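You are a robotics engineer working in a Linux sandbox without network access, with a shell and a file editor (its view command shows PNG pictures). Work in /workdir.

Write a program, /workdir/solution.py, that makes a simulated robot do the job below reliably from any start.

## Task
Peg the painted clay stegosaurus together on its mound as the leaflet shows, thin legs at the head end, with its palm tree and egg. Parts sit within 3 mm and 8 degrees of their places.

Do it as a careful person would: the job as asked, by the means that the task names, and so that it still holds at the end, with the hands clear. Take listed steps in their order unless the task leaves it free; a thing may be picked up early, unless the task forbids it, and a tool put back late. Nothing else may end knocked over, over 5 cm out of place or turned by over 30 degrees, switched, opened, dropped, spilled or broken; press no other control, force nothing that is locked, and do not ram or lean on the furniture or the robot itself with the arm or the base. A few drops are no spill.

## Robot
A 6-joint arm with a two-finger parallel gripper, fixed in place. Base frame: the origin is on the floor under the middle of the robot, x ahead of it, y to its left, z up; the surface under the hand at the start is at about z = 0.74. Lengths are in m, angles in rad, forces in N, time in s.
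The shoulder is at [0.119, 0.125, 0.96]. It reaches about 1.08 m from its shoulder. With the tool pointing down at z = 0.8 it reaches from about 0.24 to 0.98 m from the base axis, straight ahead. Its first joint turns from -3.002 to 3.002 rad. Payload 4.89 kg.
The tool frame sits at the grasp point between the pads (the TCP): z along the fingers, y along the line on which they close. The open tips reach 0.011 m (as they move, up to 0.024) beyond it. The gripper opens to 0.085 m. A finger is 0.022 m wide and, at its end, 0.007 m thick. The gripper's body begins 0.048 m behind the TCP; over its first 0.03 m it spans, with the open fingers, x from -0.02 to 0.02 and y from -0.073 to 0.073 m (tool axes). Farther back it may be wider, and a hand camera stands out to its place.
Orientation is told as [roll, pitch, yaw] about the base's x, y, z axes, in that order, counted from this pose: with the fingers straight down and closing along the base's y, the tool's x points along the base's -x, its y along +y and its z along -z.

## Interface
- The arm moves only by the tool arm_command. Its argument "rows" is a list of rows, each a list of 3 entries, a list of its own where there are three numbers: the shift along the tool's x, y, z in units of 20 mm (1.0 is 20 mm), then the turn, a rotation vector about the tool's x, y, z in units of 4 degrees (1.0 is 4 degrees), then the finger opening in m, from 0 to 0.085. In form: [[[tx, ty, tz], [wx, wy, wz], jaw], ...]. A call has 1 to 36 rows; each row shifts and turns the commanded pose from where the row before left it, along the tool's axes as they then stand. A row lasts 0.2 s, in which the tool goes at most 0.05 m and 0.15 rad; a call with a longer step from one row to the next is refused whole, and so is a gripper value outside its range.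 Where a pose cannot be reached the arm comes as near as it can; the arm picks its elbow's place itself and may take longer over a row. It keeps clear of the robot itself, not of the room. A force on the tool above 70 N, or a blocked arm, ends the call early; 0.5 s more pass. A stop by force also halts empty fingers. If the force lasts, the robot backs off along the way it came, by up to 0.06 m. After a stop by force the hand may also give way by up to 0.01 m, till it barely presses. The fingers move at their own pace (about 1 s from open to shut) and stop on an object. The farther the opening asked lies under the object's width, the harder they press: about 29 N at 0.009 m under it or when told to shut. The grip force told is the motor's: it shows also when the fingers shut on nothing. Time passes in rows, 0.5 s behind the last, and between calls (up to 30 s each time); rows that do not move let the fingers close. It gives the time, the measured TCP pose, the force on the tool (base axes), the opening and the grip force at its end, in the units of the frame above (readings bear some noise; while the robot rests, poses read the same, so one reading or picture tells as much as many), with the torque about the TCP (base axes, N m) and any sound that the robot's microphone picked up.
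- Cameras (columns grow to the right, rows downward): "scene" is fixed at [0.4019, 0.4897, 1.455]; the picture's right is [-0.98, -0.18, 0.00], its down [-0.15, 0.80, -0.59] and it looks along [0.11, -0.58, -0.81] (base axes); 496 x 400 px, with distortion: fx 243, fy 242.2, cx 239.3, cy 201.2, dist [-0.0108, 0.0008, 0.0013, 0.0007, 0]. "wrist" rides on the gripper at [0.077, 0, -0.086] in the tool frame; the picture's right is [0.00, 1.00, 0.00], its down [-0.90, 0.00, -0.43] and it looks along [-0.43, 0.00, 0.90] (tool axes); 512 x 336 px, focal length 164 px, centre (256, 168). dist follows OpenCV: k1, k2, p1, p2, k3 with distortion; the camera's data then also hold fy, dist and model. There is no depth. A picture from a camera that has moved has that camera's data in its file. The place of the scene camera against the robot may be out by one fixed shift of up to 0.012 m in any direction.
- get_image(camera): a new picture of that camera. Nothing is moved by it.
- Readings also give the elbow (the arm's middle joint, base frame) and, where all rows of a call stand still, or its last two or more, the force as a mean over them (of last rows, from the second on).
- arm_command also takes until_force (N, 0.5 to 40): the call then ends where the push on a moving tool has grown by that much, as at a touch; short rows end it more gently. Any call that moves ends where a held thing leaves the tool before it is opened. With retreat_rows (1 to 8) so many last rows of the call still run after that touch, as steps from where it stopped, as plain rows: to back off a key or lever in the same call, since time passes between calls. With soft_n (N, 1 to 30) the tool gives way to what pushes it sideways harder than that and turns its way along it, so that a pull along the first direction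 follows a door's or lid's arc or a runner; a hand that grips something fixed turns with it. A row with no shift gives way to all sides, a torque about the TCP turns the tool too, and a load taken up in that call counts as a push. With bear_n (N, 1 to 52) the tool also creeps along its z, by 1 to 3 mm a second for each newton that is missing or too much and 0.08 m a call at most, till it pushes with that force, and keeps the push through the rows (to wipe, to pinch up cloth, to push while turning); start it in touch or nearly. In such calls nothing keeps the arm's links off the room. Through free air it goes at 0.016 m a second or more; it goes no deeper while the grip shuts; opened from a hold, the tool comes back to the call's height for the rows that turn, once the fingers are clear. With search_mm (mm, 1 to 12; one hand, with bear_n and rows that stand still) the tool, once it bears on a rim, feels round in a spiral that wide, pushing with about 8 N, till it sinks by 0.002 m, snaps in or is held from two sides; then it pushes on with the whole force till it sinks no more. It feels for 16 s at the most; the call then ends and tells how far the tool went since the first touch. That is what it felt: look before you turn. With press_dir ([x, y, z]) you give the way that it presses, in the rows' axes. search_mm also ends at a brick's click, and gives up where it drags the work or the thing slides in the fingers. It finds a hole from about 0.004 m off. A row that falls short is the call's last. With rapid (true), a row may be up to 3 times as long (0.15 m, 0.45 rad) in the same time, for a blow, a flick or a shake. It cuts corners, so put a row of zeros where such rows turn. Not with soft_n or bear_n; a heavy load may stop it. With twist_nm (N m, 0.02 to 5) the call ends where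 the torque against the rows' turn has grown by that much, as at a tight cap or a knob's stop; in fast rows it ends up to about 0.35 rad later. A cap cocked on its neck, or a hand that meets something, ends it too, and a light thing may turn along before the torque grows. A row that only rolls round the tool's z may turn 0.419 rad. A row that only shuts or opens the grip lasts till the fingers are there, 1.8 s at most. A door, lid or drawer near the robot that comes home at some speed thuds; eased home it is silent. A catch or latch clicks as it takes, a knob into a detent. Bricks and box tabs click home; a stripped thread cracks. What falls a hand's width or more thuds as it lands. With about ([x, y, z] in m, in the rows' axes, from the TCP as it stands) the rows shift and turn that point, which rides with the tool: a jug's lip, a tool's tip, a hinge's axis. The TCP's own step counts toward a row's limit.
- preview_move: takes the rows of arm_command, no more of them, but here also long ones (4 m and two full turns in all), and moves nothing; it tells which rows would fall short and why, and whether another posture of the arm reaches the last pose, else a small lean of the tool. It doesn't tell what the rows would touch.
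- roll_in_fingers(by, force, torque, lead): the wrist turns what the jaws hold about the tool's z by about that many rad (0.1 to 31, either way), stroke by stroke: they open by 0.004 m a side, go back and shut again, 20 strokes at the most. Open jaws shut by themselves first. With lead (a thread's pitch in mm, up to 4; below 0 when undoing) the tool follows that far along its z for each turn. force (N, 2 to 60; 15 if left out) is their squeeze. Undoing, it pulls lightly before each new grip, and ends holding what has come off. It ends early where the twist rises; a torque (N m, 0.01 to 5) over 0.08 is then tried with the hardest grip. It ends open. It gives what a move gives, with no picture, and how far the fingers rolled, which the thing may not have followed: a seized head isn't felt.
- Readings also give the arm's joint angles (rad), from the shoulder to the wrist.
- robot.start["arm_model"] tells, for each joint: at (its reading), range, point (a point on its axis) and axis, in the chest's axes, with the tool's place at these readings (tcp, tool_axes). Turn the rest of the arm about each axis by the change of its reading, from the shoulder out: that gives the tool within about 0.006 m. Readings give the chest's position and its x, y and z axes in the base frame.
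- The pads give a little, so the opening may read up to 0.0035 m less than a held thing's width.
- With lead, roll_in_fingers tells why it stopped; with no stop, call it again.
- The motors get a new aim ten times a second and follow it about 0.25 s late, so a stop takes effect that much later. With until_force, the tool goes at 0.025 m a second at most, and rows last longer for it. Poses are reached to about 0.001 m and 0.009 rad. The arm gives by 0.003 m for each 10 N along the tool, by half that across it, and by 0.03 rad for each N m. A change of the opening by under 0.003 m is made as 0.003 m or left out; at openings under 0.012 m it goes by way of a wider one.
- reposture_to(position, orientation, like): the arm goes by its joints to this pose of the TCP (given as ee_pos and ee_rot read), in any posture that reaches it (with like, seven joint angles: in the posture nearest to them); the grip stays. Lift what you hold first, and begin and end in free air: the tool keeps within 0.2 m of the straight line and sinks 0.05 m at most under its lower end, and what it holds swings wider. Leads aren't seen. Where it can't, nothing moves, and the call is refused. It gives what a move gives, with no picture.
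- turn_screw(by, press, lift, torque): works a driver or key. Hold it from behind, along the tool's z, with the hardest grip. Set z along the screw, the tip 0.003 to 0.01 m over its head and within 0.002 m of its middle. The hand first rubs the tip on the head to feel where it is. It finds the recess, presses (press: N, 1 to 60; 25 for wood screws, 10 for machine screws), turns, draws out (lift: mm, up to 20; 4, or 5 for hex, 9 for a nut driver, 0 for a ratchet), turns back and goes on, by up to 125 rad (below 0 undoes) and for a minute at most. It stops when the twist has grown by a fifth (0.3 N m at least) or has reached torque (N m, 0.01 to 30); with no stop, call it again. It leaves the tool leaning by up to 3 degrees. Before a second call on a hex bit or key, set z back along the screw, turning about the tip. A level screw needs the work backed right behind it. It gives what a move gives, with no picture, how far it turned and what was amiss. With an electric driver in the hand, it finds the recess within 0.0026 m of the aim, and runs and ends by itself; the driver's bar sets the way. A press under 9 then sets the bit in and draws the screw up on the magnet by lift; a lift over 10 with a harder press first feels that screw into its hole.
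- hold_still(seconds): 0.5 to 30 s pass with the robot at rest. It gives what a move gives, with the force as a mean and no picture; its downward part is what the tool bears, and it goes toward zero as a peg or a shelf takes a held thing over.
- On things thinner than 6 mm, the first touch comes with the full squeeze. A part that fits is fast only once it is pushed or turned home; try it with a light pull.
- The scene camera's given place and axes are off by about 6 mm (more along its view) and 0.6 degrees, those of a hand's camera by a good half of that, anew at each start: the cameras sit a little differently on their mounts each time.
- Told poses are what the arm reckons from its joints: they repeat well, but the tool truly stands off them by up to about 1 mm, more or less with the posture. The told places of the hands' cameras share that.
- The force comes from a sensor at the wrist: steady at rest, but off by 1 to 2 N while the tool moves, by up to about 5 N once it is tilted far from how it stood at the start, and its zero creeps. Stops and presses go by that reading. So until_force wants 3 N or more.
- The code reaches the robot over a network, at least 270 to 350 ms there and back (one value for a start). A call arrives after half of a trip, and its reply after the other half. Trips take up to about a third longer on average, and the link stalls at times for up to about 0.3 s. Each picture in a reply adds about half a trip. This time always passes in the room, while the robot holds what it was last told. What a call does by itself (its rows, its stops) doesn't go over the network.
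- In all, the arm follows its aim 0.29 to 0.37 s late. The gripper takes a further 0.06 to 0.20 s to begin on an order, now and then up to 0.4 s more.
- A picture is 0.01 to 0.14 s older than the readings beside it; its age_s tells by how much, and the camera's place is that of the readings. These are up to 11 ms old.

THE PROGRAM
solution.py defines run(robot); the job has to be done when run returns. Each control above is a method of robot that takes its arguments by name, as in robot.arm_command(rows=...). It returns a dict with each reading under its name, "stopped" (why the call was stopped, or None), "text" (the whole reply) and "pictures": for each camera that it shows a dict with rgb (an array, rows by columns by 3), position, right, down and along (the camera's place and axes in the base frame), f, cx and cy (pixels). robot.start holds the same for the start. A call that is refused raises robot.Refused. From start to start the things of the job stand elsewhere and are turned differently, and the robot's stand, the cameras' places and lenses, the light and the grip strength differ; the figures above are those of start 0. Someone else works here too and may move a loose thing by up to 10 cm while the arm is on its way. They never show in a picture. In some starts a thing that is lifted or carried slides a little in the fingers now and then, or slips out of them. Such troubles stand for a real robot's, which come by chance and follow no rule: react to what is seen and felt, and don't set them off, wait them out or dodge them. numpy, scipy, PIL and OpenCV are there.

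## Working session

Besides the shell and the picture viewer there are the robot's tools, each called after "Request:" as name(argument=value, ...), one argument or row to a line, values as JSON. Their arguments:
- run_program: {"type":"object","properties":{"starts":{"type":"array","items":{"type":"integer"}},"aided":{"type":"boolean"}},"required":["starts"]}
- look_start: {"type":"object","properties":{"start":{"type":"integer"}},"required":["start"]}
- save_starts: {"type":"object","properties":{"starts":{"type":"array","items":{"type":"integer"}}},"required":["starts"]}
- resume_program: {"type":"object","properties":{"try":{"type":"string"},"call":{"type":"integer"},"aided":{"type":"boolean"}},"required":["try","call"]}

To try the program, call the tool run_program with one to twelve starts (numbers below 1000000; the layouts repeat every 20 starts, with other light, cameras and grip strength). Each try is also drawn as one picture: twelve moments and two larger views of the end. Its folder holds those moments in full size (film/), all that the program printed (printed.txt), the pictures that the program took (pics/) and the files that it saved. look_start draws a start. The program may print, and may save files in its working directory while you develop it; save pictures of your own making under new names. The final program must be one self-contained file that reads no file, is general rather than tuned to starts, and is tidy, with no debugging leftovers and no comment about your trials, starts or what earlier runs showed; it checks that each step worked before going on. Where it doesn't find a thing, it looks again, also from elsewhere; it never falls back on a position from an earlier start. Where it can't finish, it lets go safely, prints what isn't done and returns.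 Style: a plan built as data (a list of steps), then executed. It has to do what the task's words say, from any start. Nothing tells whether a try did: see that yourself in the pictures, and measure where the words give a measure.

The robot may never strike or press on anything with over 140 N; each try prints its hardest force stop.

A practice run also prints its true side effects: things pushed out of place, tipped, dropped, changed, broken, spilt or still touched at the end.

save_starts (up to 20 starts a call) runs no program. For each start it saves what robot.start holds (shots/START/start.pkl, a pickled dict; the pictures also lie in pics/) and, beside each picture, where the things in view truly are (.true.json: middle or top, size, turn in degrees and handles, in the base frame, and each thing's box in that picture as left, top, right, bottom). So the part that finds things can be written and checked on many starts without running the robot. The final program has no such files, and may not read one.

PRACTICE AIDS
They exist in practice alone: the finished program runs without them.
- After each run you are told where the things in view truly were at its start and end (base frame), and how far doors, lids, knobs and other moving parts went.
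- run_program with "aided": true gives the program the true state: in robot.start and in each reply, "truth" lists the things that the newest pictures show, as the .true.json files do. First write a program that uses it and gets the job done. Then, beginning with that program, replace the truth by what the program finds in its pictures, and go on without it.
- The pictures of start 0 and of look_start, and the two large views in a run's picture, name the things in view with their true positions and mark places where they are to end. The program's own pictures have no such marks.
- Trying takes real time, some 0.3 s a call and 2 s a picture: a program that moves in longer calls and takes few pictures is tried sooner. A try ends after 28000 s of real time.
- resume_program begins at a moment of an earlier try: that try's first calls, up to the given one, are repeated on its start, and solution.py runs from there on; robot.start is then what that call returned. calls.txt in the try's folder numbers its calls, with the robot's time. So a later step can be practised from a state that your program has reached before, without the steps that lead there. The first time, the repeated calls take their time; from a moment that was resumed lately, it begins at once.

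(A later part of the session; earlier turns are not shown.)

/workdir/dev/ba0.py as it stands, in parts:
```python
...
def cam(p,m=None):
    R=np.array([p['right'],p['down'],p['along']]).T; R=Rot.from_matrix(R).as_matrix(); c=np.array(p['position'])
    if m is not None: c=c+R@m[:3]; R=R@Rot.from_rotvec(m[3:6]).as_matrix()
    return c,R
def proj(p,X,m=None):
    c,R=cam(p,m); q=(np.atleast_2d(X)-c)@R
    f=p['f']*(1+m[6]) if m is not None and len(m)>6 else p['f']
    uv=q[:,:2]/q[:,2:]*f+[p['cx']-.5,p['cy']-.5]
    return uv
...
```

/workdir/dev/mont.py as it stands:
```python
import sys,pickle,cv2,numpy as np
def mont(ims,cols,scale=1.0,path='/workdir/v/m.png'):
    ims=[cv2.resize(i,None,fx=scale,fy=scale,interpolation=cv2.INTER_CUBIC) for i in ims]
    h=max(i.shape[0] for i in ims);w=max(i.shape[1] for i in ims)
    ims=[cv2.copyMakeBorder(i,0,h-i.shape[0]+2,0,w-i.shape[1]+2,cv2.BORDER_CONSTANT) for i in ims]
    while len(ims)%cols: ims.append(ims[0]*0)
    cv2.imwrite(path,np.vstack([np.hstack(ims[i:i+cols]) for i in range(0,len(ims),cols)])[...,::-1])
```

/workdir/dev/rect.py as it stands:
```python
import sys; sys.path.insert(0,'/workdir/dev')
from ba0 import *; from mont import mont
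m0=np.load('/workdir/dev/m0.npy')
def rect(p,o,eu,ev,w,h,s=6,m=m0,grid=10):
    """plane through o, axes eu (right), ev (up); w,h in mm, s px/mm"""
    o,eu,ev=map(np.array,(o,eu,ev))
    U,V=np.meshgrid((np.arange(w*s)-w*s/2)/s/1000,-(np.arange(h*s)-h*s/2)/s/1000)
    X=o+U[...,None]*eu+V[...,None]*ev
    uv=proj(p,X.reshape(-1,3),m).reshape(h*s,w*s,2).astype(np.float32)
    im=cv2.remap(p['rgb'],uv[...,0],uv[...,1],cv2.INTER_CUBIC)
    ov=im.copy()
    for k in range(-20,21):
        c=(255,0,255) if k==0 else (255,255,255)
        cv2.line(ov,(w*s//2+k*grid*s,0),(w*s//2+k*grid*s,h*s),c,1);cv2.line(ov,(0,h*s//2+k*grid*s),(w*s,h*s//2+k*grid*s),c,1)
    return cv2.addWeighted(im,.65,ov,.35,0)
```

View /workdir/v/a.png

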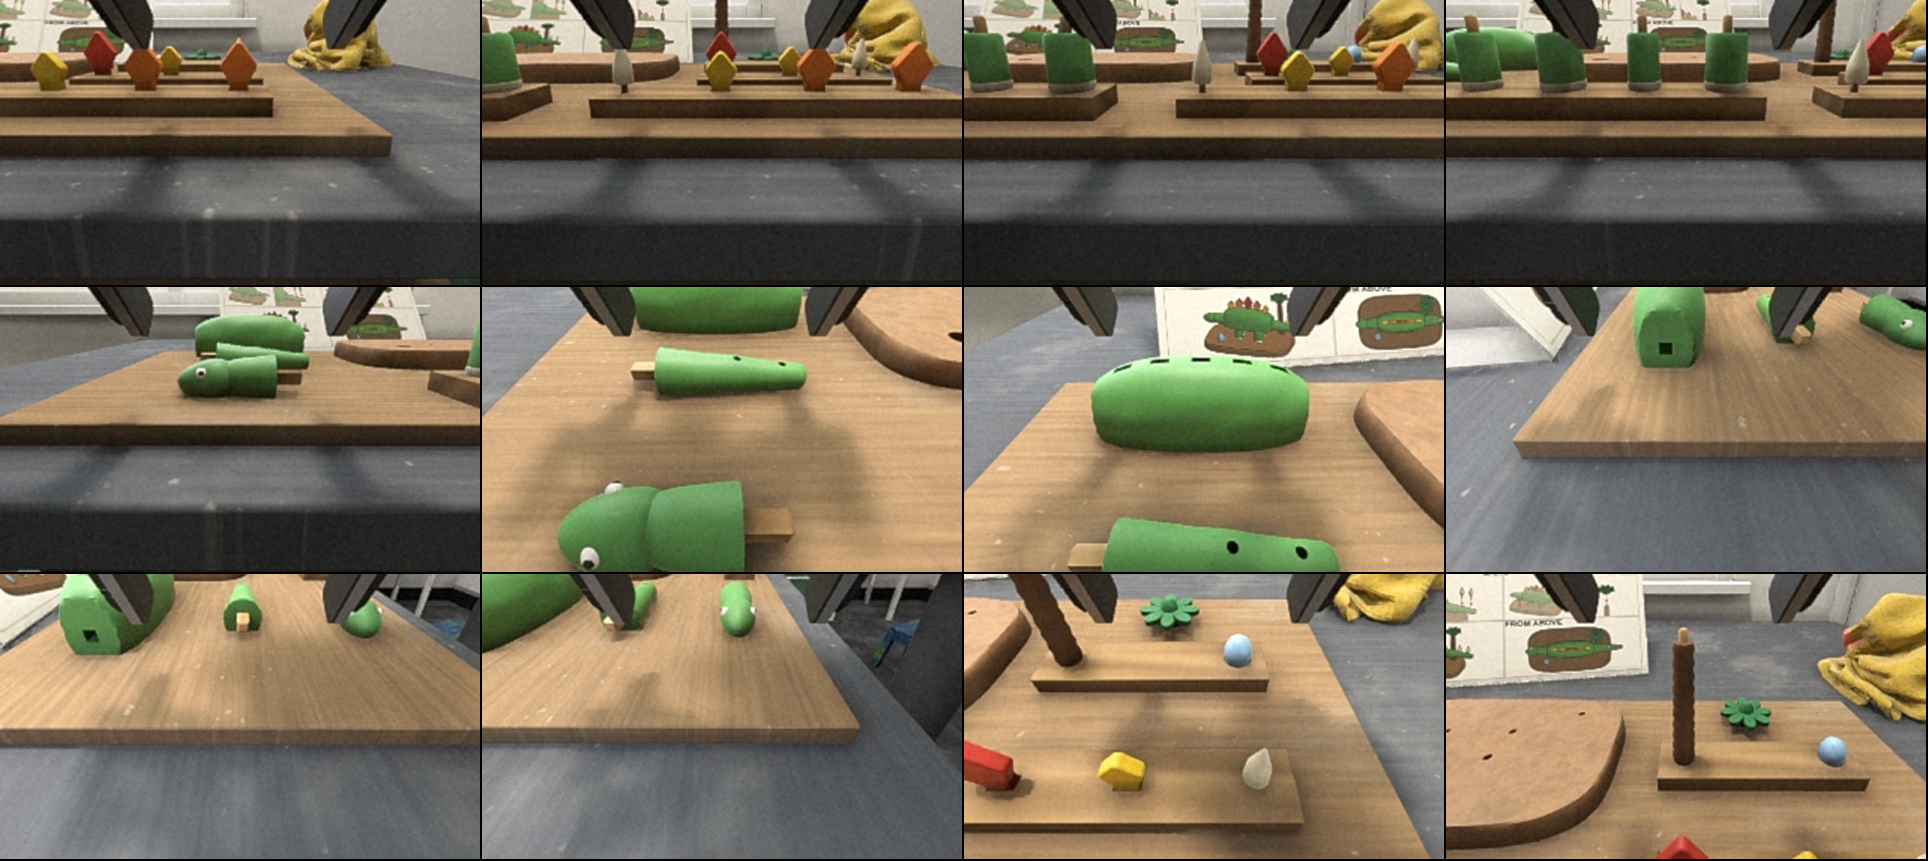

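View /workdir/v/b.png

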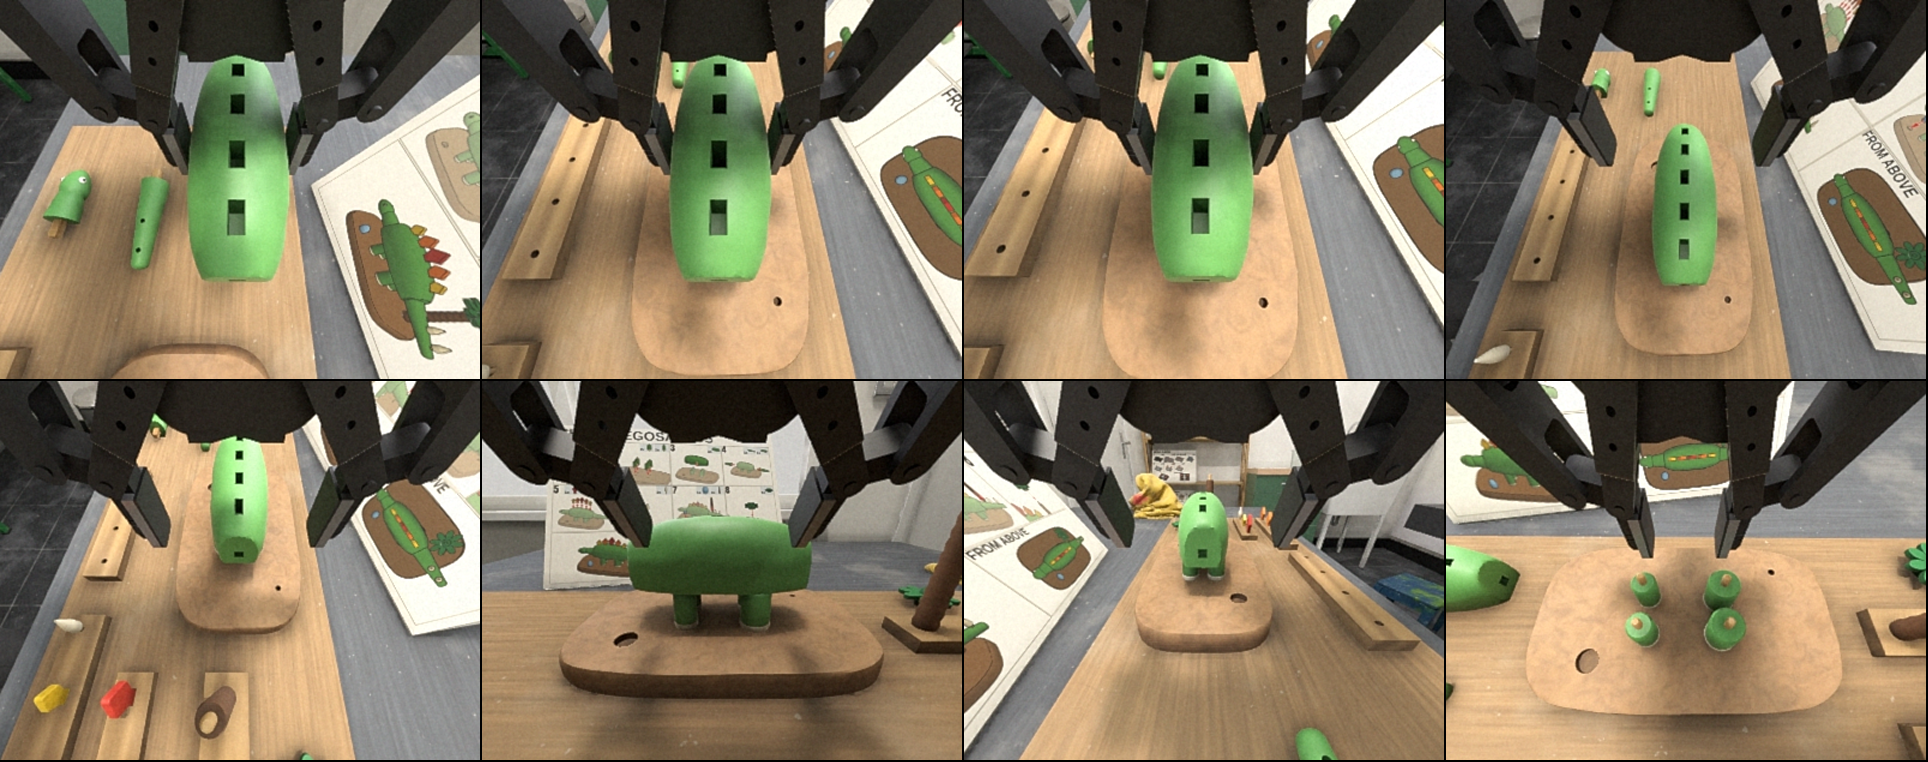

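```bash
cd /workdir
python3 - <<'EOF'
import sys; sys.path.insert(0,'/workdir/dev')
from rect import *
ims=[]
pts={'wood':[[.63,y,.752] for y in (.05,.1,.15,.2,.28)],'mound':[[.69,y,.772] for y in (.06,.1,.14)],'table':[[.52,y,.74] for y in (0,.1,.2)],'green':[[.765,.365,.80],[.678,.38,.775]],'or':[[.582,-.125,.785],[.582,-.185,.785]],'ye':[[.582,-.065,.781],[.642,-.125,.781]],'red':[[.641,-.065,.786]],'cream':[[.578,-.005,.78],[.643,-.185,.78]],'egg':[[.728,-.185,.776]],'trunk':[[.728,-.065,z] for z in (.8,.82,.84)]}
for i in range(20):
    p=pickle.load(open(f'/workdir/shots/{i}/start.pkl','rb'))['pictures']['wrist']
    ims.append(p['rgb'][100:290,96:416])
    s=''
    for k,X in pts.items():
        uv=np.round(proj(p,np.array(X))).astype(int); uv=uv[(uv[:,0]>0)&(uv[:,0]<511)&(uv[:,1]<335)]
        c=p['rgb'][uv[:,1],uv[:,0]].astype(float); c=c[c.max(1)>65]
        if len(c): c=np.median(c,0)+1; s+=' %s %3d %5.2f %5.2f'%(k[:2],c.max(),np.log(c[0]/c[1]),np.log(c[1]/c[2]))
        else: s+=' '*19
    print(i%10,s)
mont(ims,5,1.2,'/workdir/v/a.png')
EOF
```

```text
0  wo 235  0.18  0.29 mo 238  0.17  0.25 ta 149  0.00  0.01 gr 227 -0.34  0.49 or 137  0.74  1.41 ye 127  0.29  2.26 re 133  1.13  0.54 cr 195  0.08  0.20 eg 195 -0.17 -0.06 tr  93  0.37  0.47
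1  wo 208  0.22  0.28 mo 221  0.24  0.26 ta 139 -0.01 -0.05 gr 232 -0.30  0.44 or 256  0.31  0.55 ye 256  0.00  0.65 re 147  1.41  0.54 cr 256  0.01  0.15 eg 246 -0.15 -0.10 tr  88  0.03  0.00
2  wo 194  0.21  0.28 mo 207  0.23  0.22 ta 118 -0.02 -0.05 gr 183 -0.43  0.55 or 228  0.39  0.53 ye 191  0.16  0.90 re 123  1.17  0.34 cr 172  0.08  0.16 eg 234 -0.19 -0.11 tr  69  0.41  0.39
3  wo 231  0.20  0.27 mo 238  0.21  0.25 ta 134  0.00 -0.02 gr 245 -0.24  0.39 or 255  0.24  0.36 ye 256  0.00  0.39 re 149  1.07  0.41 cr 234  0.05  0.15 eg 256 -0.09  0.00 tr  99  0.41  0.41
4  wo 247  0.22  0.28 mo 256  0.17  0.23 ta 164  0.05  0.01 gr 238 -0.17  0.34 or 189  0.55  0.75 ye 152  0.26  0.79 re 143  1.18  0.61 cr 199  0.21  0.25 eg 199 -0.09 -0.06 tr 110  0.07  0.05
5  wo 210  0.20  0.26 mo 222  0.20  0.24 ta 130  0.00 -0.05 gr 203 -0.38  0.53 or 135  0.61  0.92 ye 131  0.25  1.26 re 126  1.08  0.39 cr 181  0.09  0.17 eg 209 -0.18 -0.12 tr  86  0.41  0.38
6  wo 255  0.13  0.23 mo 256  0.05  0.17 ta 186 -0.02 -0.07 gr 255 -0.11  0.16 or 215  0.40  0.50 ye 225  0.10  0.44 re 176  1.04  0.30 cr 232  0.11  0.15 eg 256 -0.08 -0.01 tr 113  0.35  0.34
7  wo 221  0.16  0.26 mo 233  0.18  0.27 ta 147 -0.04 -0.02 gr 225 -0.34  0.45 or 174  0.35  0.53 ye 181  0.11  0.62 re 144  0.63  0.37 cr 205  0.03  0.13 eg 213 -0.21 -0.09 tr  84  0.34  0.46
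8  wo 231  0.06  0.33 mo  98  0.05  0.04 ta 170  0.02  0.01 gr 252 -0.11  0.27 or 245  0.27  0.35 ye 211  0.18  0.53 re 171  1.08  0.42 cr 246  0.07  0.15 eg 253 -0.07 -0.01                   
9  wo 219  0.20  0.27 mo 243  0.20  0.24 ta 145 -0.02 -0.04 gr 252 -0.30  0.36 or 256  0.13  0.40 ye 256  0.00  0.42 re 109  2.05  2.64 cr 188  0.09  0.16 eg 256 -0.12  0.00 tr  84  0.37  0.32
0  wo 242  0.16  0.30 mo 249  0.12  0.24 ta 160 -0.01  0.03 gr 232 -0.29  0.47 or 155  0.69  1.47 ye 129  0.16  0.61                    cr 190  0.13  0.28 eg 204 -0.15 -0.04 tr 100  0.36  0.40
1  wo 251  0.18  0.28 mo 255  0.17  0.26 ta 162 -0.03 -0.03 gr 256 -0.20  0.31 or 188  0.42  0.53 ye 169  0.22  0.98 re 141  0.89  0.56 cr 195  0.11  0.23 eg 172 -0.16 -0.08 tr  92  0.43  0.48
2  wo 239  0.16  0.27 mo 256  0.13  0.23 ta 169 -0.01 -0.03 gr 253 -0.22  0.31 or 213  0.32  0.39 ye 209  0.20  0.51 re 165  0.95  0.42 cr 223  0.12  0.20 eg 214 -0.06 -0.01 tr  89  0.46  0.66
3  wo 174 -0.26  0.62 mo 256  0.02  0.05 ta 199  0.03  0.04 gr 201 -0.05  0.15 or 235  0.59  0.88 ye 236  0.25  1.18                    cr 243  0.04  0.22 eg 256 -0.03  0.00 tr  67  0.05  0.06
4  wo 234  0.19  0.29 mo 248  0.22  0.29 ta 152 -0.02 -0.01 gr 230 -0.39  0.54 or 183  0.57  0.96 ye 219  0.14  0.97 re 136  1.02  0.40 cr 204  0.11  0.22 eg 230 -0.19 -0.10 tr  93  0.36  0.49
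5  wo 211  0.23  0.30 mo 232  0.24  0.28 ta 134  0.01  0.01 gr 222 -0.29  0.47 or 205  0.45  0.57 ye 199  0.14  0.70 re 134  1.31  0.59 cr 189  0.13  0.21 eg 225 -0.12 -0.06 tr  81  0.42  0.47
6  wo 210  0.11  0.24 mo 233  0.17  0.21 ta 159 -0.05 -0.05 gr 234 -0.33  0.37 or 163  0.44  0.50 ye 174  0.20  0.69 re 176  0.38  0.30 cr 169  0.11  0.21 eg 173 -0.19 -0.12 tr  78  0.26  0.38
7  wo 255  0.18  0.28 mo 253  0.12  0.26 ta 159  0.00 -0.01 gr 251 -0.06  0.21 or 201  0.28  0.43 ye 233  0.09  0.33 re 149  1.07  0.53 cr 224  0.11  0.21 eg 251 -0.00  0.02 tr  88  0.35  0.41
8  wo 210  0.20  0.31 mo 231  0.22  0.28 ta 125  0.01 -0.02 gr 231 -0.32  0.48 or 223  0.30  0.44 ye 221  0.12  0.56 re 256  0.47  0.12 cr 206  0.12  0.21 eg 250 -0.10  0.01 tr  74  0.39  0.48
9  wo 256  0.12  0.28 mo 256  0.06  0.23 ta 173  0.02 -0.01 gr 255 -0.11  0.25 or 244  0.31  0.50 ye 256  0.01  0.39 re 172  1.26  0.49 cr 228  0.12  0.21 eg 256 -0.02  0.00                   
```

View /workdir/v/a.png

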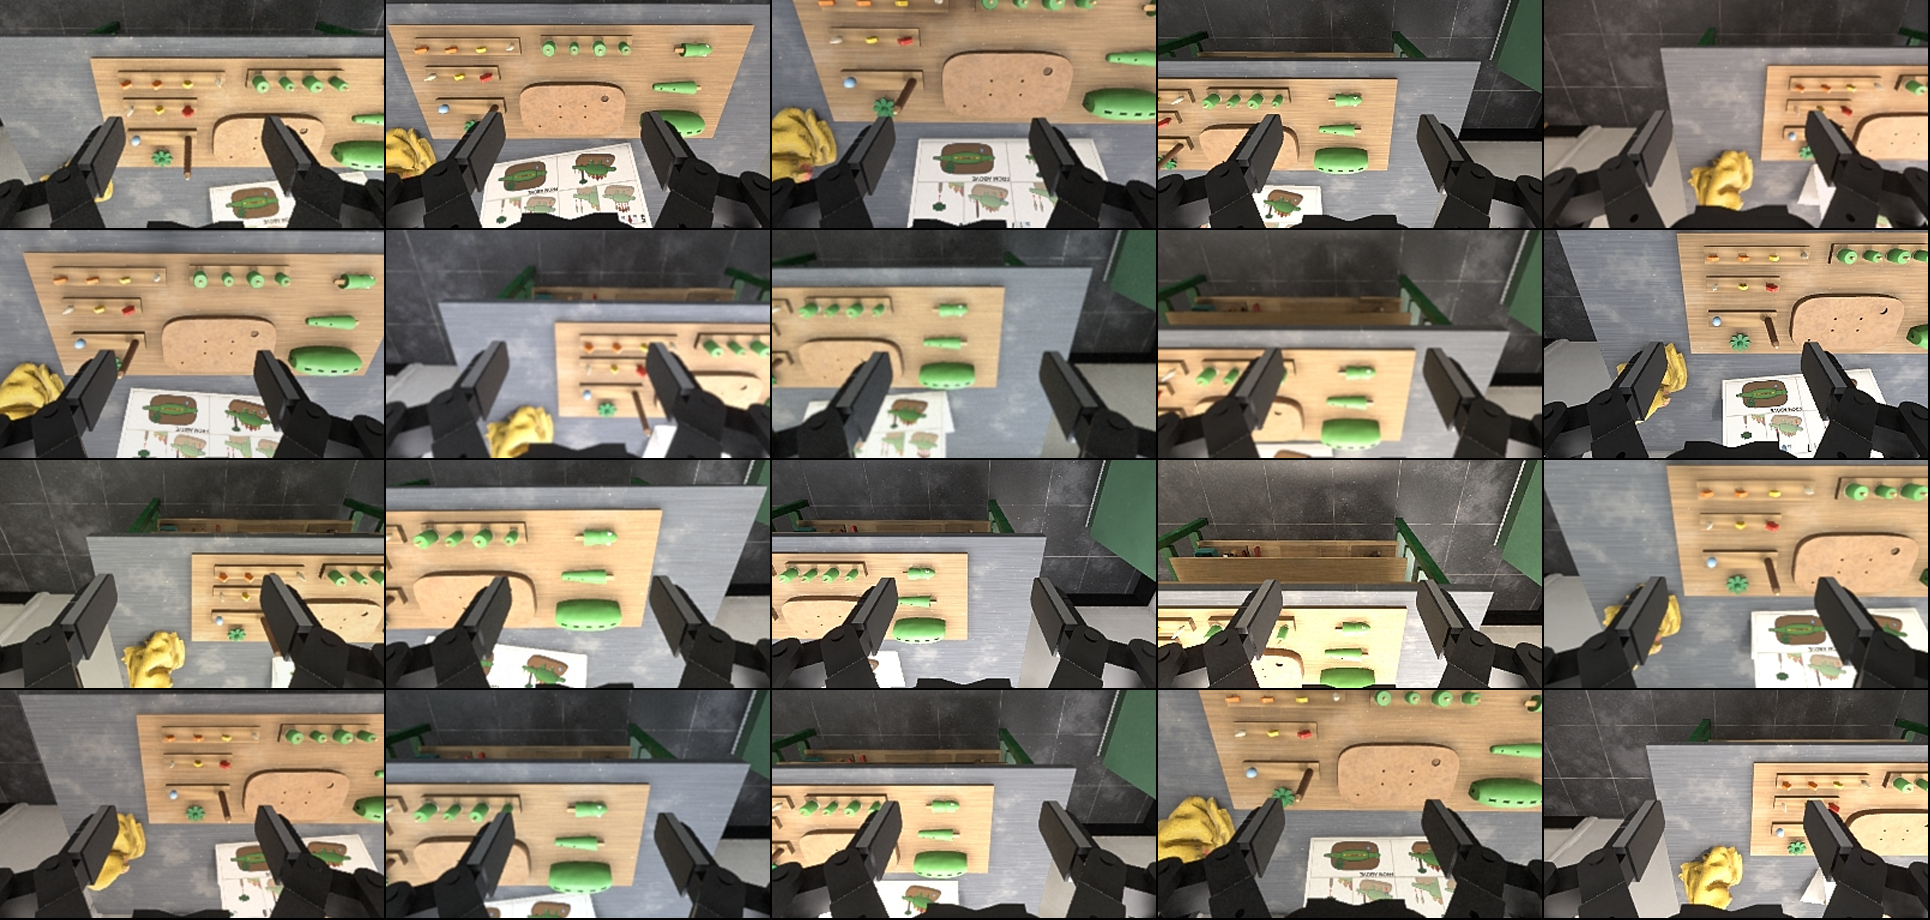

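```bash
cd /workdir; python3 - <<'EOF'
import sys; sys.path.insert(0,'/workdir/dev')
from rect import *
S=pickle.load(open('/workdir/runs/005_start0/shots.pkl','rb'));P=[s['pic'] for s in S]
Y=[0,1,0];X=[1,0,0];Z=[0,0,1]
def br(i): return np.clip(i*1.35,0,255).astype(np.uint8)
A=[rect(P[3],[.580,-.185,.782],Y,Z,36,50,7),rect(P[5],[.580,-.065,.782],Y,Z,36,50,7),rect(P[4],[.640,-.065,.782],Y,Z,36,50,7),rect(P[6],[.5784,-.005,.782],Y,Z,36,50,7),rect(P[7],[.5784,.075,.786],Y,Z,36,50,7),rect(P[5],[.7284,-.185,.776],Y,Z,36,50,7),rect(P[26],[.7284,-.065,.86],Y,Z,36,50,7)]
B=[rect(P[9],[.588,.378,.762],Y,Z,126,36,7),rect(P[11],[.678,.363,.762],Y,X,126,36,7)]
C=[rect(P[12],[.773,.437,.782],X,Z,63,63,7),rect(P[13],[.678,.403,.772],X,Z,63,63,7),rect(P[26],[.793,-.13,.762],Y,Z,63,63,7),rect(P[25],[.793,-.13,.762],Y,X,63,63,7)]
cv2.imwrite('/workdir/v/a.png',br(np.vstack([np.hstack(A),np.hstack(B),np.hstack(C)]))[...,::-1])
EOF
```

```text
(no output)
```

View /workdir/v/a.png

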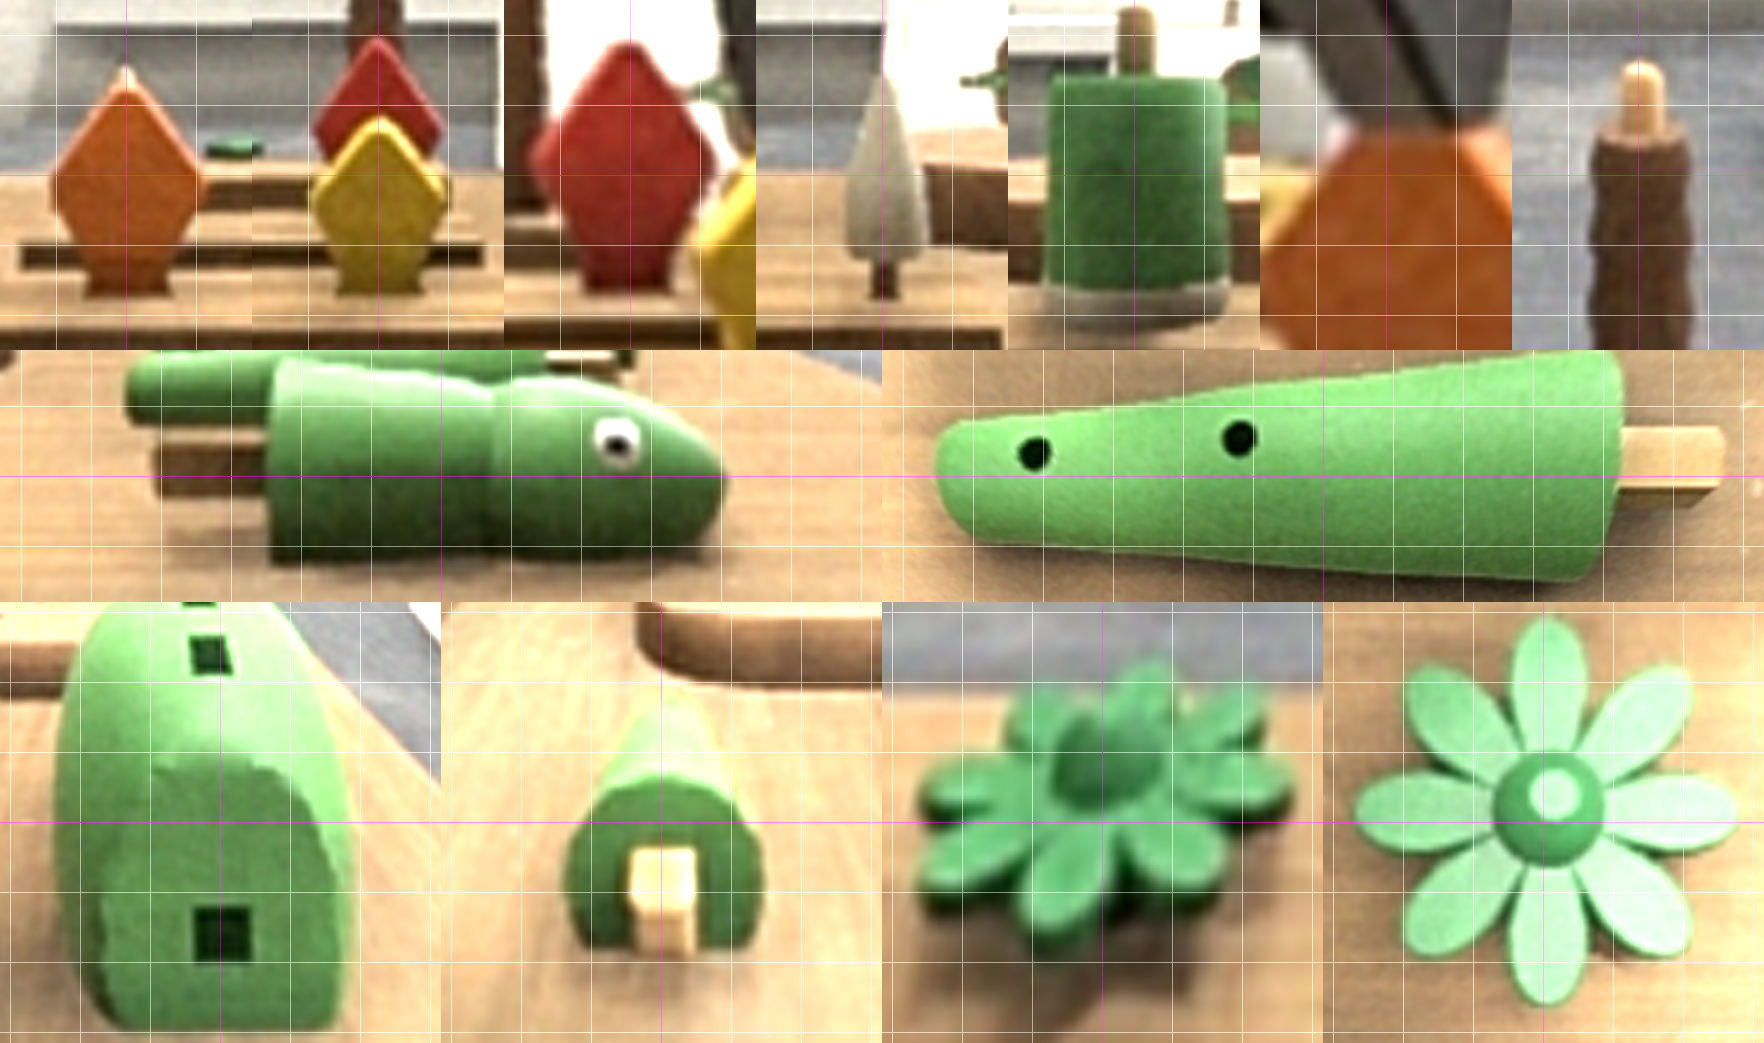

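```bash
cd /workdir
cat > dev/shp.py <<'EOF'
"""offline shape fitting"""
import sys; sys.path.insert(0,'/workdir/dev')
from ba0 import *
from mont import mont
def ramp(x,a,b): return np.clip((x-a)/(b-a),0,1)
def paints(rgb):
    s=cv2.GaussianBlur(rgb,(0,0),0.6)+6
    a=np.log(s[...,0]/s[...,1]); b=np.log(s[...,1]/s[...,2]); v=s.max(2)
    return dict(green=ramp(-a,.03,.13)*ramp(b,.02,.12),
      blue=ramp(-a,.04,.10)*ramp(-b,-.08,-.02)*ramp(v,80,110),
      red=ramp(a,.33,.5)*ramp(a-1.6*b,0,.15),
      orange=ramp(a+b,.75,1.0)*ramp(a-.36*b,0,.08)*ramp(1.6*b-a,0,.15)*ramp(v,85,110),
      yellow=ramp(b,.42,.6)*ramp(.36*b-a,0,.08)*ramp(a,-.12,-.05)*ramp(v,70,100),
      cream=ramp(-(a+b),-.42,-.32)*ramp(a+b,.06,.14)*ramp(a,-.05,0)*ramp(v,70,100),
      bark=ramp(a,.24,.32)*ramp(-v,-150,-115))
OFFS=np.arange(-9,9.01,.5); MET=np.array([[.2,.2,.2],[1,-1,0],[0,.7,-.7]],np.float32).T
class V:
    def __init__(s,p,m):
        s.p=p; s.c,s.R=cam(p,m); s.rgb=p['rgb'].astype(np.float32); s.pa=paints(s.rgb); s.f=p['f']
    def proj(s,X):
        q=(X-s.c)@s.R; return q[:,:2]/np.maximum(q[:,2:],1e-3)*s.f+[255.5,167.5]
    def edges(s,uv,n,paint,reach):
        g=(uv[:,None]+OFFS[None,:,None]*n[:,None]).astype(np.float32)
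        col=cv2.remap(s.rgb,g[...,0],g[...,1],cv2.INTER_LINEAR)
        if paint=='hole':
            l=col.sum(2)+15; gate=ramp(1-l[:,1:-7]/l[:,7:-1],.15,.4)
        else:
            mem=cv2.remap(s.pa[paint].astype(np.float32),g[...,0],g[...,1],cv2.INTER_LINEAR)
            gate=np.clip(mem[:,:-8]-mem[:,8:],0,1)
        gr=np.linalg.norm((col[:,6:-2]-col[:,2:-6])@MET,axis=2)
        d=OFFS[4:-4]
        peak=np.zeros_like(gr,bool); peak[:,1:-1]=(gr[:,1:-1]>=gr[:,:-2])&(gr[:,1:-1]>gr[:,2:])
        sc=gate*gr*peak*np.exp(-.5*(d/reach)**2)
        k=np.clip(sc.argmax(1),1,len(d)-2); r=np.arange(len(k))
        a,b,c=gr[r,k-1],gr[r,k],gr[r,k+1]
        off=d[k]+.5*np.clip(.5*(a-c)/np.minimum(a-2*b+c,-1e-6),-.5,.5)
        w=gate[r,k]*ramp(b,6,25)*(sc[r,k]>0)*(abs(off)<2*reach)
        return off,w
def lathe(prof,n=32):
    t=np.arange(n)*2*np.pi/n
    return np.array([[r*np.cos(a),r*np.sin(a),z] for z,r in prof for a in t])
def loft(secs,e=2.,n=40):
    t=np.arange(n)*2*np.pi/n; c,s=np.sign(np.cos(t))*abs(np.cos(t))**(2/e),np.sign(np.sin(t))*abs(np.sin(t))**(2/e)
    return np.array([[x,w*a,max(0,z+h*b)] for x,w,h,z in secs for a,b in zip(c,s)])
def samples(v,pieces,T,step=1.5):
    W=[(p[1]/1000)@T[0].T+T[1] for p in pieces]; U=[v.proj(w) for w in W]
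    H=[cv2.convexHull(u.astype(np.float32),clockwise=False,returnPoints=False)[:,0] for u in U]
    out=[]
    for k,p in enumerate(pieces):
        if p[0] is None or ((W[k]-v.c)@v.R[:,2]).min()<.02: continue
        if p[0]=='hole':
            d=v.c-W[k].mean(0)
            if (T[0]@p[2])@d/np.linalg.norm(d)<.45: continue
        i,j=H[k],np.roll(H[k],-1); e=U[k][j]-U[k][i]; L=np.linalg.norm(e,axis=1); cs=np.cumsum(L)
        if cs[-1]>3000: continue
        s=np.arange(.3,cs[-1],step); q=np.searchsorted(cs,s); t=1-(cs[q]-s)/L[q]
        uv=U[k][i[q]]+t[:,None]*e[q]; n=np.c_[e[q,1],-e[q,0]]/L[q,None]
        ok=(uv[:,0]>8)&(uv[:,0]<503)&(uv[:,1]>8)&(uv[:,1]<327)
        if p[0]!='hole':
          for k2,p2 in enumerate(pieces):
            if k2==k or p2[0]=='hole': continue
            P2=U[k2][H[k2]]; e2=np.roll(P2,-1,0)-P2; n2=np.c_[e2[:,1],-e2[:,0]]/np.maximum(np.linalg.norm(e2,axis=1),1e-9)[:,None]
            ok&=(((uv+1.5*n)@n2.T-(P2*n2).sum(1)).max(1)>0)
        if ok.any(): out.append((k,i[q][ok],j[q][ok],t[ok,None],uv[ok],n[ok]))
    return out
def fit(views,make,th0,poses,free,sig=1.5,iters=6,name='',quiet=False):
    """views: list of (view, pose index); poses: list of [x,y,z,yaw]; free: indices of pose freed"""
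    th0=np.array(th0,float); x=np.r_[th0,np.zeros(len(poses)*4)]; nt=len(th0)
    def T(x,k):
        d=x[nt+4*k:nt+4*k+4]; p=poses[k]
        return Rot.from_euler('z',p[3]+d[3]/100).as_matrix(),np.array(p[:3])+d[:3]/1000
    for it in range(iters):
        pc=make(x[:nt]); obs=[]
        for v,k in views:
            for (a,i,j,t,uv,n) in samples(v,pc,T(x,k)):
                off,w=v.edges(uv,n,pc[a][0],3 if it<2 else 1.2); g=w>.2
                if g.any(): obs.append((v,k,a,i[g],j[g],t[g],(uv+off[:,None]*n)[g],n[g],w[g]))
        def res(x):
            pc=make(x[:nt]); r=[]
            for v,k,a,i,j,t,uv,n,w in obs:
                R,p=T(x,k); W=pc[a][1]/1000@R.T+p
                r.append(w*((v.proj(W[i])*(1-t)+v.proj(W[j])*t-uv)*n).sum(1))
            return np.concatenate(r)
        pri=np.r_[np.full(nt,1/sig),np.tile([1 if i in free else 300 for i in range(4)],len(poses))]*.7
        x0=np.r_[th0,np.zeros(len(poses)*4)]
        for _ in range(2):
            r=res(x); J=np.array([(res(x+1e-3*e)-r)/1e-3 for e in np.eye(len(x))]).T
            w=1/(1+(r/(1 if it<2 else .35))**2)
            x=x-np.linalg.solve(J.T@(J*w[:,None])+np.diag(pri**2),J.T@(w*r)+pri**2*(x-x0))
    r=res(x); print(name,'n',len(r),'med',round(np.median(abs(r)),3),'th',np.round(x[:nt],2).tolist(),'dpose',np.round(x[nt:],2))
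    ims=[]
    for v,k in views:
        sm=samples(v,make(x[:nt]),T(x,k),3)
        if not sm: continue
        uv=np.vstack([s[4] for s in sm]); c=(uv.max(0)+uv.min(0))/2; h=np.ptp(uv,axis=0).max()/2+6; sc=100/h
        im=cv2.warpAffine(v.p['rgb'],np.array([[sc,0,100-sc*c[0]],[0,sc,100-sc*c[1]]]),(200,200),flags=cv2.INTER_CUBIC)
        for u in (uv-c)*sc+100: im[int(round(u[1])),int(round(u[0]))]=(255,0,255)
        ims.append(im)
    return x[:nt],ims
EOF
cat > dev/shp1.py <<'EOF'
from shp import *
m=np.load('/workdir/dev/m0.npy')
A=[V(s['pic'],m) for s in pickle.load(open('/workdir/runs/003_start0/shots.pkl','rb'))]
B=[V(s['pic'],m) for s in pickle.load(open('/workdir/runs/005_start0/shots.pkl','rb'))]
C=[V(s['pic'],m) for s in pickle.load(open('/workdir/runs/004_start0/shots.pkl','rb'))]
H=np.pi/2; out=[]
def sel(a=(),b=(),k=0): return [(A[i],k) for i in a]+[(B[i],k) for i in b]
def box(x0,x1,w,z0,z1): return np.array([[x,y,z] for x in (x0,x1) for y in (-w,w) for z in (z0,z1)],float)
def disc(x,y,z,r,n=16): return lathe([(z,r)],n)+[x,y,0]
UP=np.array([0,0,1.])
which=sys.argv[1:]
if 'body' in which:
    XS=[-72,-64,-54,-40,-22,0,22,40,54,64,72]
    def body(t):
        w=t[0:11];h=t[11:22];z=t[22:33];e=t[33]
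        xs=list(XS);xs[0]=t[34];xs[-1]=t[35]
        P=[('green',loft(list(zip(xs,w,h,z)),e))]
        for k in range(5):
            x,z0,dz=t[36+3*k:39+3*k]
            P.append(('hole',np.array([[x+a*t[51],b*t[52],z0+a*dz] for a in (-1,1) for b in (-1,1)]),UP))
        for s,x,z in ((-1,t[34],t[53]),(1,t[35],t[54])):
            P.append(('hole',np.array([[x,a*t[55+(s>0)],z+b*t[55+(s>0)]] for a in (-1,1) for b in (-1,1)]),np.array([s,0,0.])))
        return P
    f=lambda x:np.sqrt(1-(x/90)**2)
    th=[28.5*f(x) for x in XS]+[36*f(x) for x in XS]+[20]*11+[2.3,-72,72]+[-54,49,1,-27,54.5,.5,0,56,0,27,54.5,-.5,54,49,-1]+[6.2,3,14,14,4.2,4.2]
    t,im=fit(sel((6,11,12,13,14,15),(11,12,13,15,21,22,30,20))+sel((),(36,37,38,39),1),body,th,[[.7734,.365,.752,H],[.7386,.1205,.806,H]],(0,1,3),sig=2,name='body',iters=8); out+=im
    print(np.round(np.c_[XS,t[:33].reshape(3,-1).T],1),t[33:36],t[36:51].reshape(5,3),t[51:])
if 'tail' in which:
    def tail(t):
        P=[('green',loft([(x,*t[3*k:3*k+3]) for k,x in enumerate((t[15],-32,-64,-90,t[16]))],t[17])),(None,box(0,16,4,8,16))]
        for k in (0,1): P.append(('hole',disc(t[18+2*k],0,t[19+2*k],t[22]),UP))
        return P
    th=[14,14,11,12,12,9.5,9.5,9.5,8,7.3,7.3,7,4,4,7,0,-95,2,-51,19,-79,15,2.4]
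    t,im=fit(sel((6,10,11,12,13,14,15),(10,11,13,14,16,15,19,20,21,18)),tail,th,[[.6784,.4025,.752,H]],(0,1,3),sig=2,name='tail'); out+=im
if 'head' in which:
    def head(t):
        return [('green',loft([(t[0],*t[1:4]),(33,*t[4:7])])),('green',loft([(x,*t[7+3*k:10+3*k]) for k,x in enumerate((31,36,43,51,58,63,t[28]))])),(None,box(-16,0,4,8,16))]
    th=[0,14.5,14.5,11.5,11.5,11.5,11]+[10.5,10.5,11,12.7,12,11,13.5,12.3,11,12.3,11,10.5,9.5,8.5,10,6,5.5,9.5,1.5,1.5,9.5,66]
    t,im=fit(sel((9,10,11,14,15),(9,10,14,17,16,18,19,13)),head,th,[[.5884,.353,.752,H]],(0,1,3),sig=2,name='head'); out+=im
if 'leg' in which:
    def leg(t): return [('green',lathe([(t[0],t[1]),(44.5,t[2]),(t[3],t[2]-1)])),(None,lathe([(46,2.7),(56,2.7)]))]
    for r,ys in ((13,(.075,.175)),(10,(.125,.225))):
        vs=[(v,k) for k in (0,1) for v in (A[7],A[8],A[9],B[1],B[2],B[7],B[8],C[0])]
        t,im=fit(vs,leg,[16,r,r-.7,46],[[.5784,y,.754,H] for y in ys],(0,1),name='leg'); out+=im[:7]
if 'plate' in which:
    def mk(c):
        def plate(t):
            prof=[(t[0],15),(t[1],t[2]-1),(t[1],t[2]+1),(1.2,t[3])]
            return [(c,np.array([[s*x,y,z] for x,z in prof for s in (-1,1) for y in (-t[4],t[4])])),(c,box(-6,6,2.5,11,16))]
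        return plate
    for c,w,h,ps,vs in (('yellow',20,35,[(.5834,-.065),(.6434,-.125)],[(A[16],0),(A[17],0),(A[18],0),(B[5],0),(B[4],0),(B[6],0),(B[27],0),(B[28],0),(A[17],1),(A[18],1),(B[23],1),(B[28],1),(B[27],1),(A[20],1)]),
        ('orange',23,40,[(.5834,-.185),(.5834,-.125)],[(v,k) for k in (0,1) for v in (A[16],A[17],A[18],B[3],B[4],B[27],B[28])]),
        ('red',26,47,[(.6434,-.065)],[(v,0) for v in (A[16],A[18],A[20],A[9],B[4],B[3],B[27],B[28],B[23])])):
        t,im=fit(vs,mk(c),[6,w/2,15+(h-15)*.47,h,3.5],[[*p,.754,H] for p in ps],(0,1,3),name=c); out+=im[:7]
if 'small' in which:
    sp=lambda t:[('cream',lathe([(t[0],t[1]),(20,t[2]),(26,t[3]),(34,t[4]),(t[5],.8)],20))]
    t,im=fit(sel((16,17,18,9),(5,6),0)+sel((16,17,18,20),(23,27,28),1),sp,[17,5.3,6,5.3,3.3,43],[[.5784,-.005,.753,H],[.6434,-.185,.753,H]],(0,1),name='spike'); out+=im[:9]
    eg=lambda t:[('blue',lathe([(0,2),(2,t[0]),(6,t[1]),(11,t[2]),(17,t[3]),(22,t[4]),(25.5,t[5]),(t[6],1)]))]
    t,im=fit(sel((18,19,20),(23,24,25,26,27,28)),eg,[5.5,8.7,10,9.3,7,3.8,27],[[.7284,-.185,.759,H]],(0,1),name='egg'); out+=im[:6]
    tr=lambda t:[('bark',lathe([(12,t[0]),(60,t[1]),(t[3],t[2])])),(None,lathe([(111,3.3),(121,3.3)]))]
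    t,im=fit(sel((6,19,20),(23,24,25,26,27,28,37)),tr,[8.7,8,7.3,111],[[.7284,-.065,.754,H]],(0,1),name='trunk'); out+=im[:6]
    def cr(t):
        P=[];a=np.arange(20)*np.pi/10
        lf=np.array([[t[0]+t[1]*np.cos(b),t[2]*np.sin(b),z] for b in a for z in t[3:5]])
        for k in range(8): P.append(('green',lf@Rot.from_euler('z',k*np.pi/4).as_matrix().T))
        P.append(('green',lathe([(0,t[5]),(20,8),(26,3)])))
        return P
    t,im=fit(sel((19,20,18),(23,24,25,26)),cr,[16,11,5.3,11,15,8],[[.7934,-.13,.752,H]],(0,1,3),name='crown'); out+=im[:6]
mont(out,9,1,'/workdir/v/a.png')
EOF
cd dev; time python3 shp1.py body tail head
```

```text
body n 5262 med 0.229 th [16.42, 20.52, 23.27, 26.1, 27.9, 27.95, 27.64, 25.65, 23.31, 20.21, 16.7, 23.72, 29.46, 31.77, 38.91, 40.23, 41.59, 40.72, 39.19, 34.22, 30.06, 24.28, 15.58, 15.34, 17.79, 14.89, 15.51, 15.8, 15.67, 14.91, 15.69, 15.73, 15.67, 2.38, -71.76, 71.51, -52.12, 50.06, 1.94, -27.14, 55.19, 0.7, -0.18, 56.68, 0.09, 26.82, 55.65, -0.81, 51.71, 50.71, -2.3, 6.11, 3.03, 14.06, 14.01, 3.93, 4.01] dpose [-0.09  0.22  0.    0.2   0.83  0.51 -0.    0.14]
[[-72.   16.4  23.7  15.6]
 [-64.   20.5  29.5  15.3]
 [-54.   23.3  31.8  17.8]
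 [-40.   26.1  38.9  14.9]
 [-22.   27.9  40.2  15.5]
 [  0.   28.   41.6  15.8]
 [ 22.   27.6  40.7  15.7]
 [ 40.   25.6  39.2  14.9]
 [ 54.   23.3  34.2  15.7]
 [ 64.   20.2  30.1  15.7]
 [ 72.   16.7  24.3  15.7]] [  2.3834 -71.7627  71.5086] [[-52.1199  50.0552   1.9359]
 [-27.1364  55.1862   0.7029]
 [ -0.1817  56.6823   0.0931]
 [ 26.8153  55.6493  -0.8061]
 [ 51.7098  50.7055  -2.2999]] [ 6.107   3.0331 14.0619 14.0076  3.9283  4.0145]
tail n 2517 med 0.229 th [14.87, 15.7, 10.4, 12.84, 13.33, 9.01, 9.97, 11.97, 7.78, 7.54, 8.44, 7.06, 5.53, 6.21, 7.0, -1.22, -92.3, 2.07, -49.17, 20.67, -77.2, 16.6, 2.06] dpose [ 0.27 -1.15  0.   -0.41]
head n 1436 med 0.29 th [1.7, 14.76, 15.6, 10.72, 11.59, 12.17, 10.84, 11.83, 11.18, 9.67, 13.55, 13.06, 9.89, 13.69, 13.69, 9.6, 11.64, 12.32, 9.64, 9.34, 9.33, 9.19, 5.28, 5.43, 9.51, 2.02, 1.8, 9.57, 64.75] dpose [ 0.2   0.5  -0.    0.62]
real	0m9.855s
user	0m12.009s
sys	0m0.917s
```

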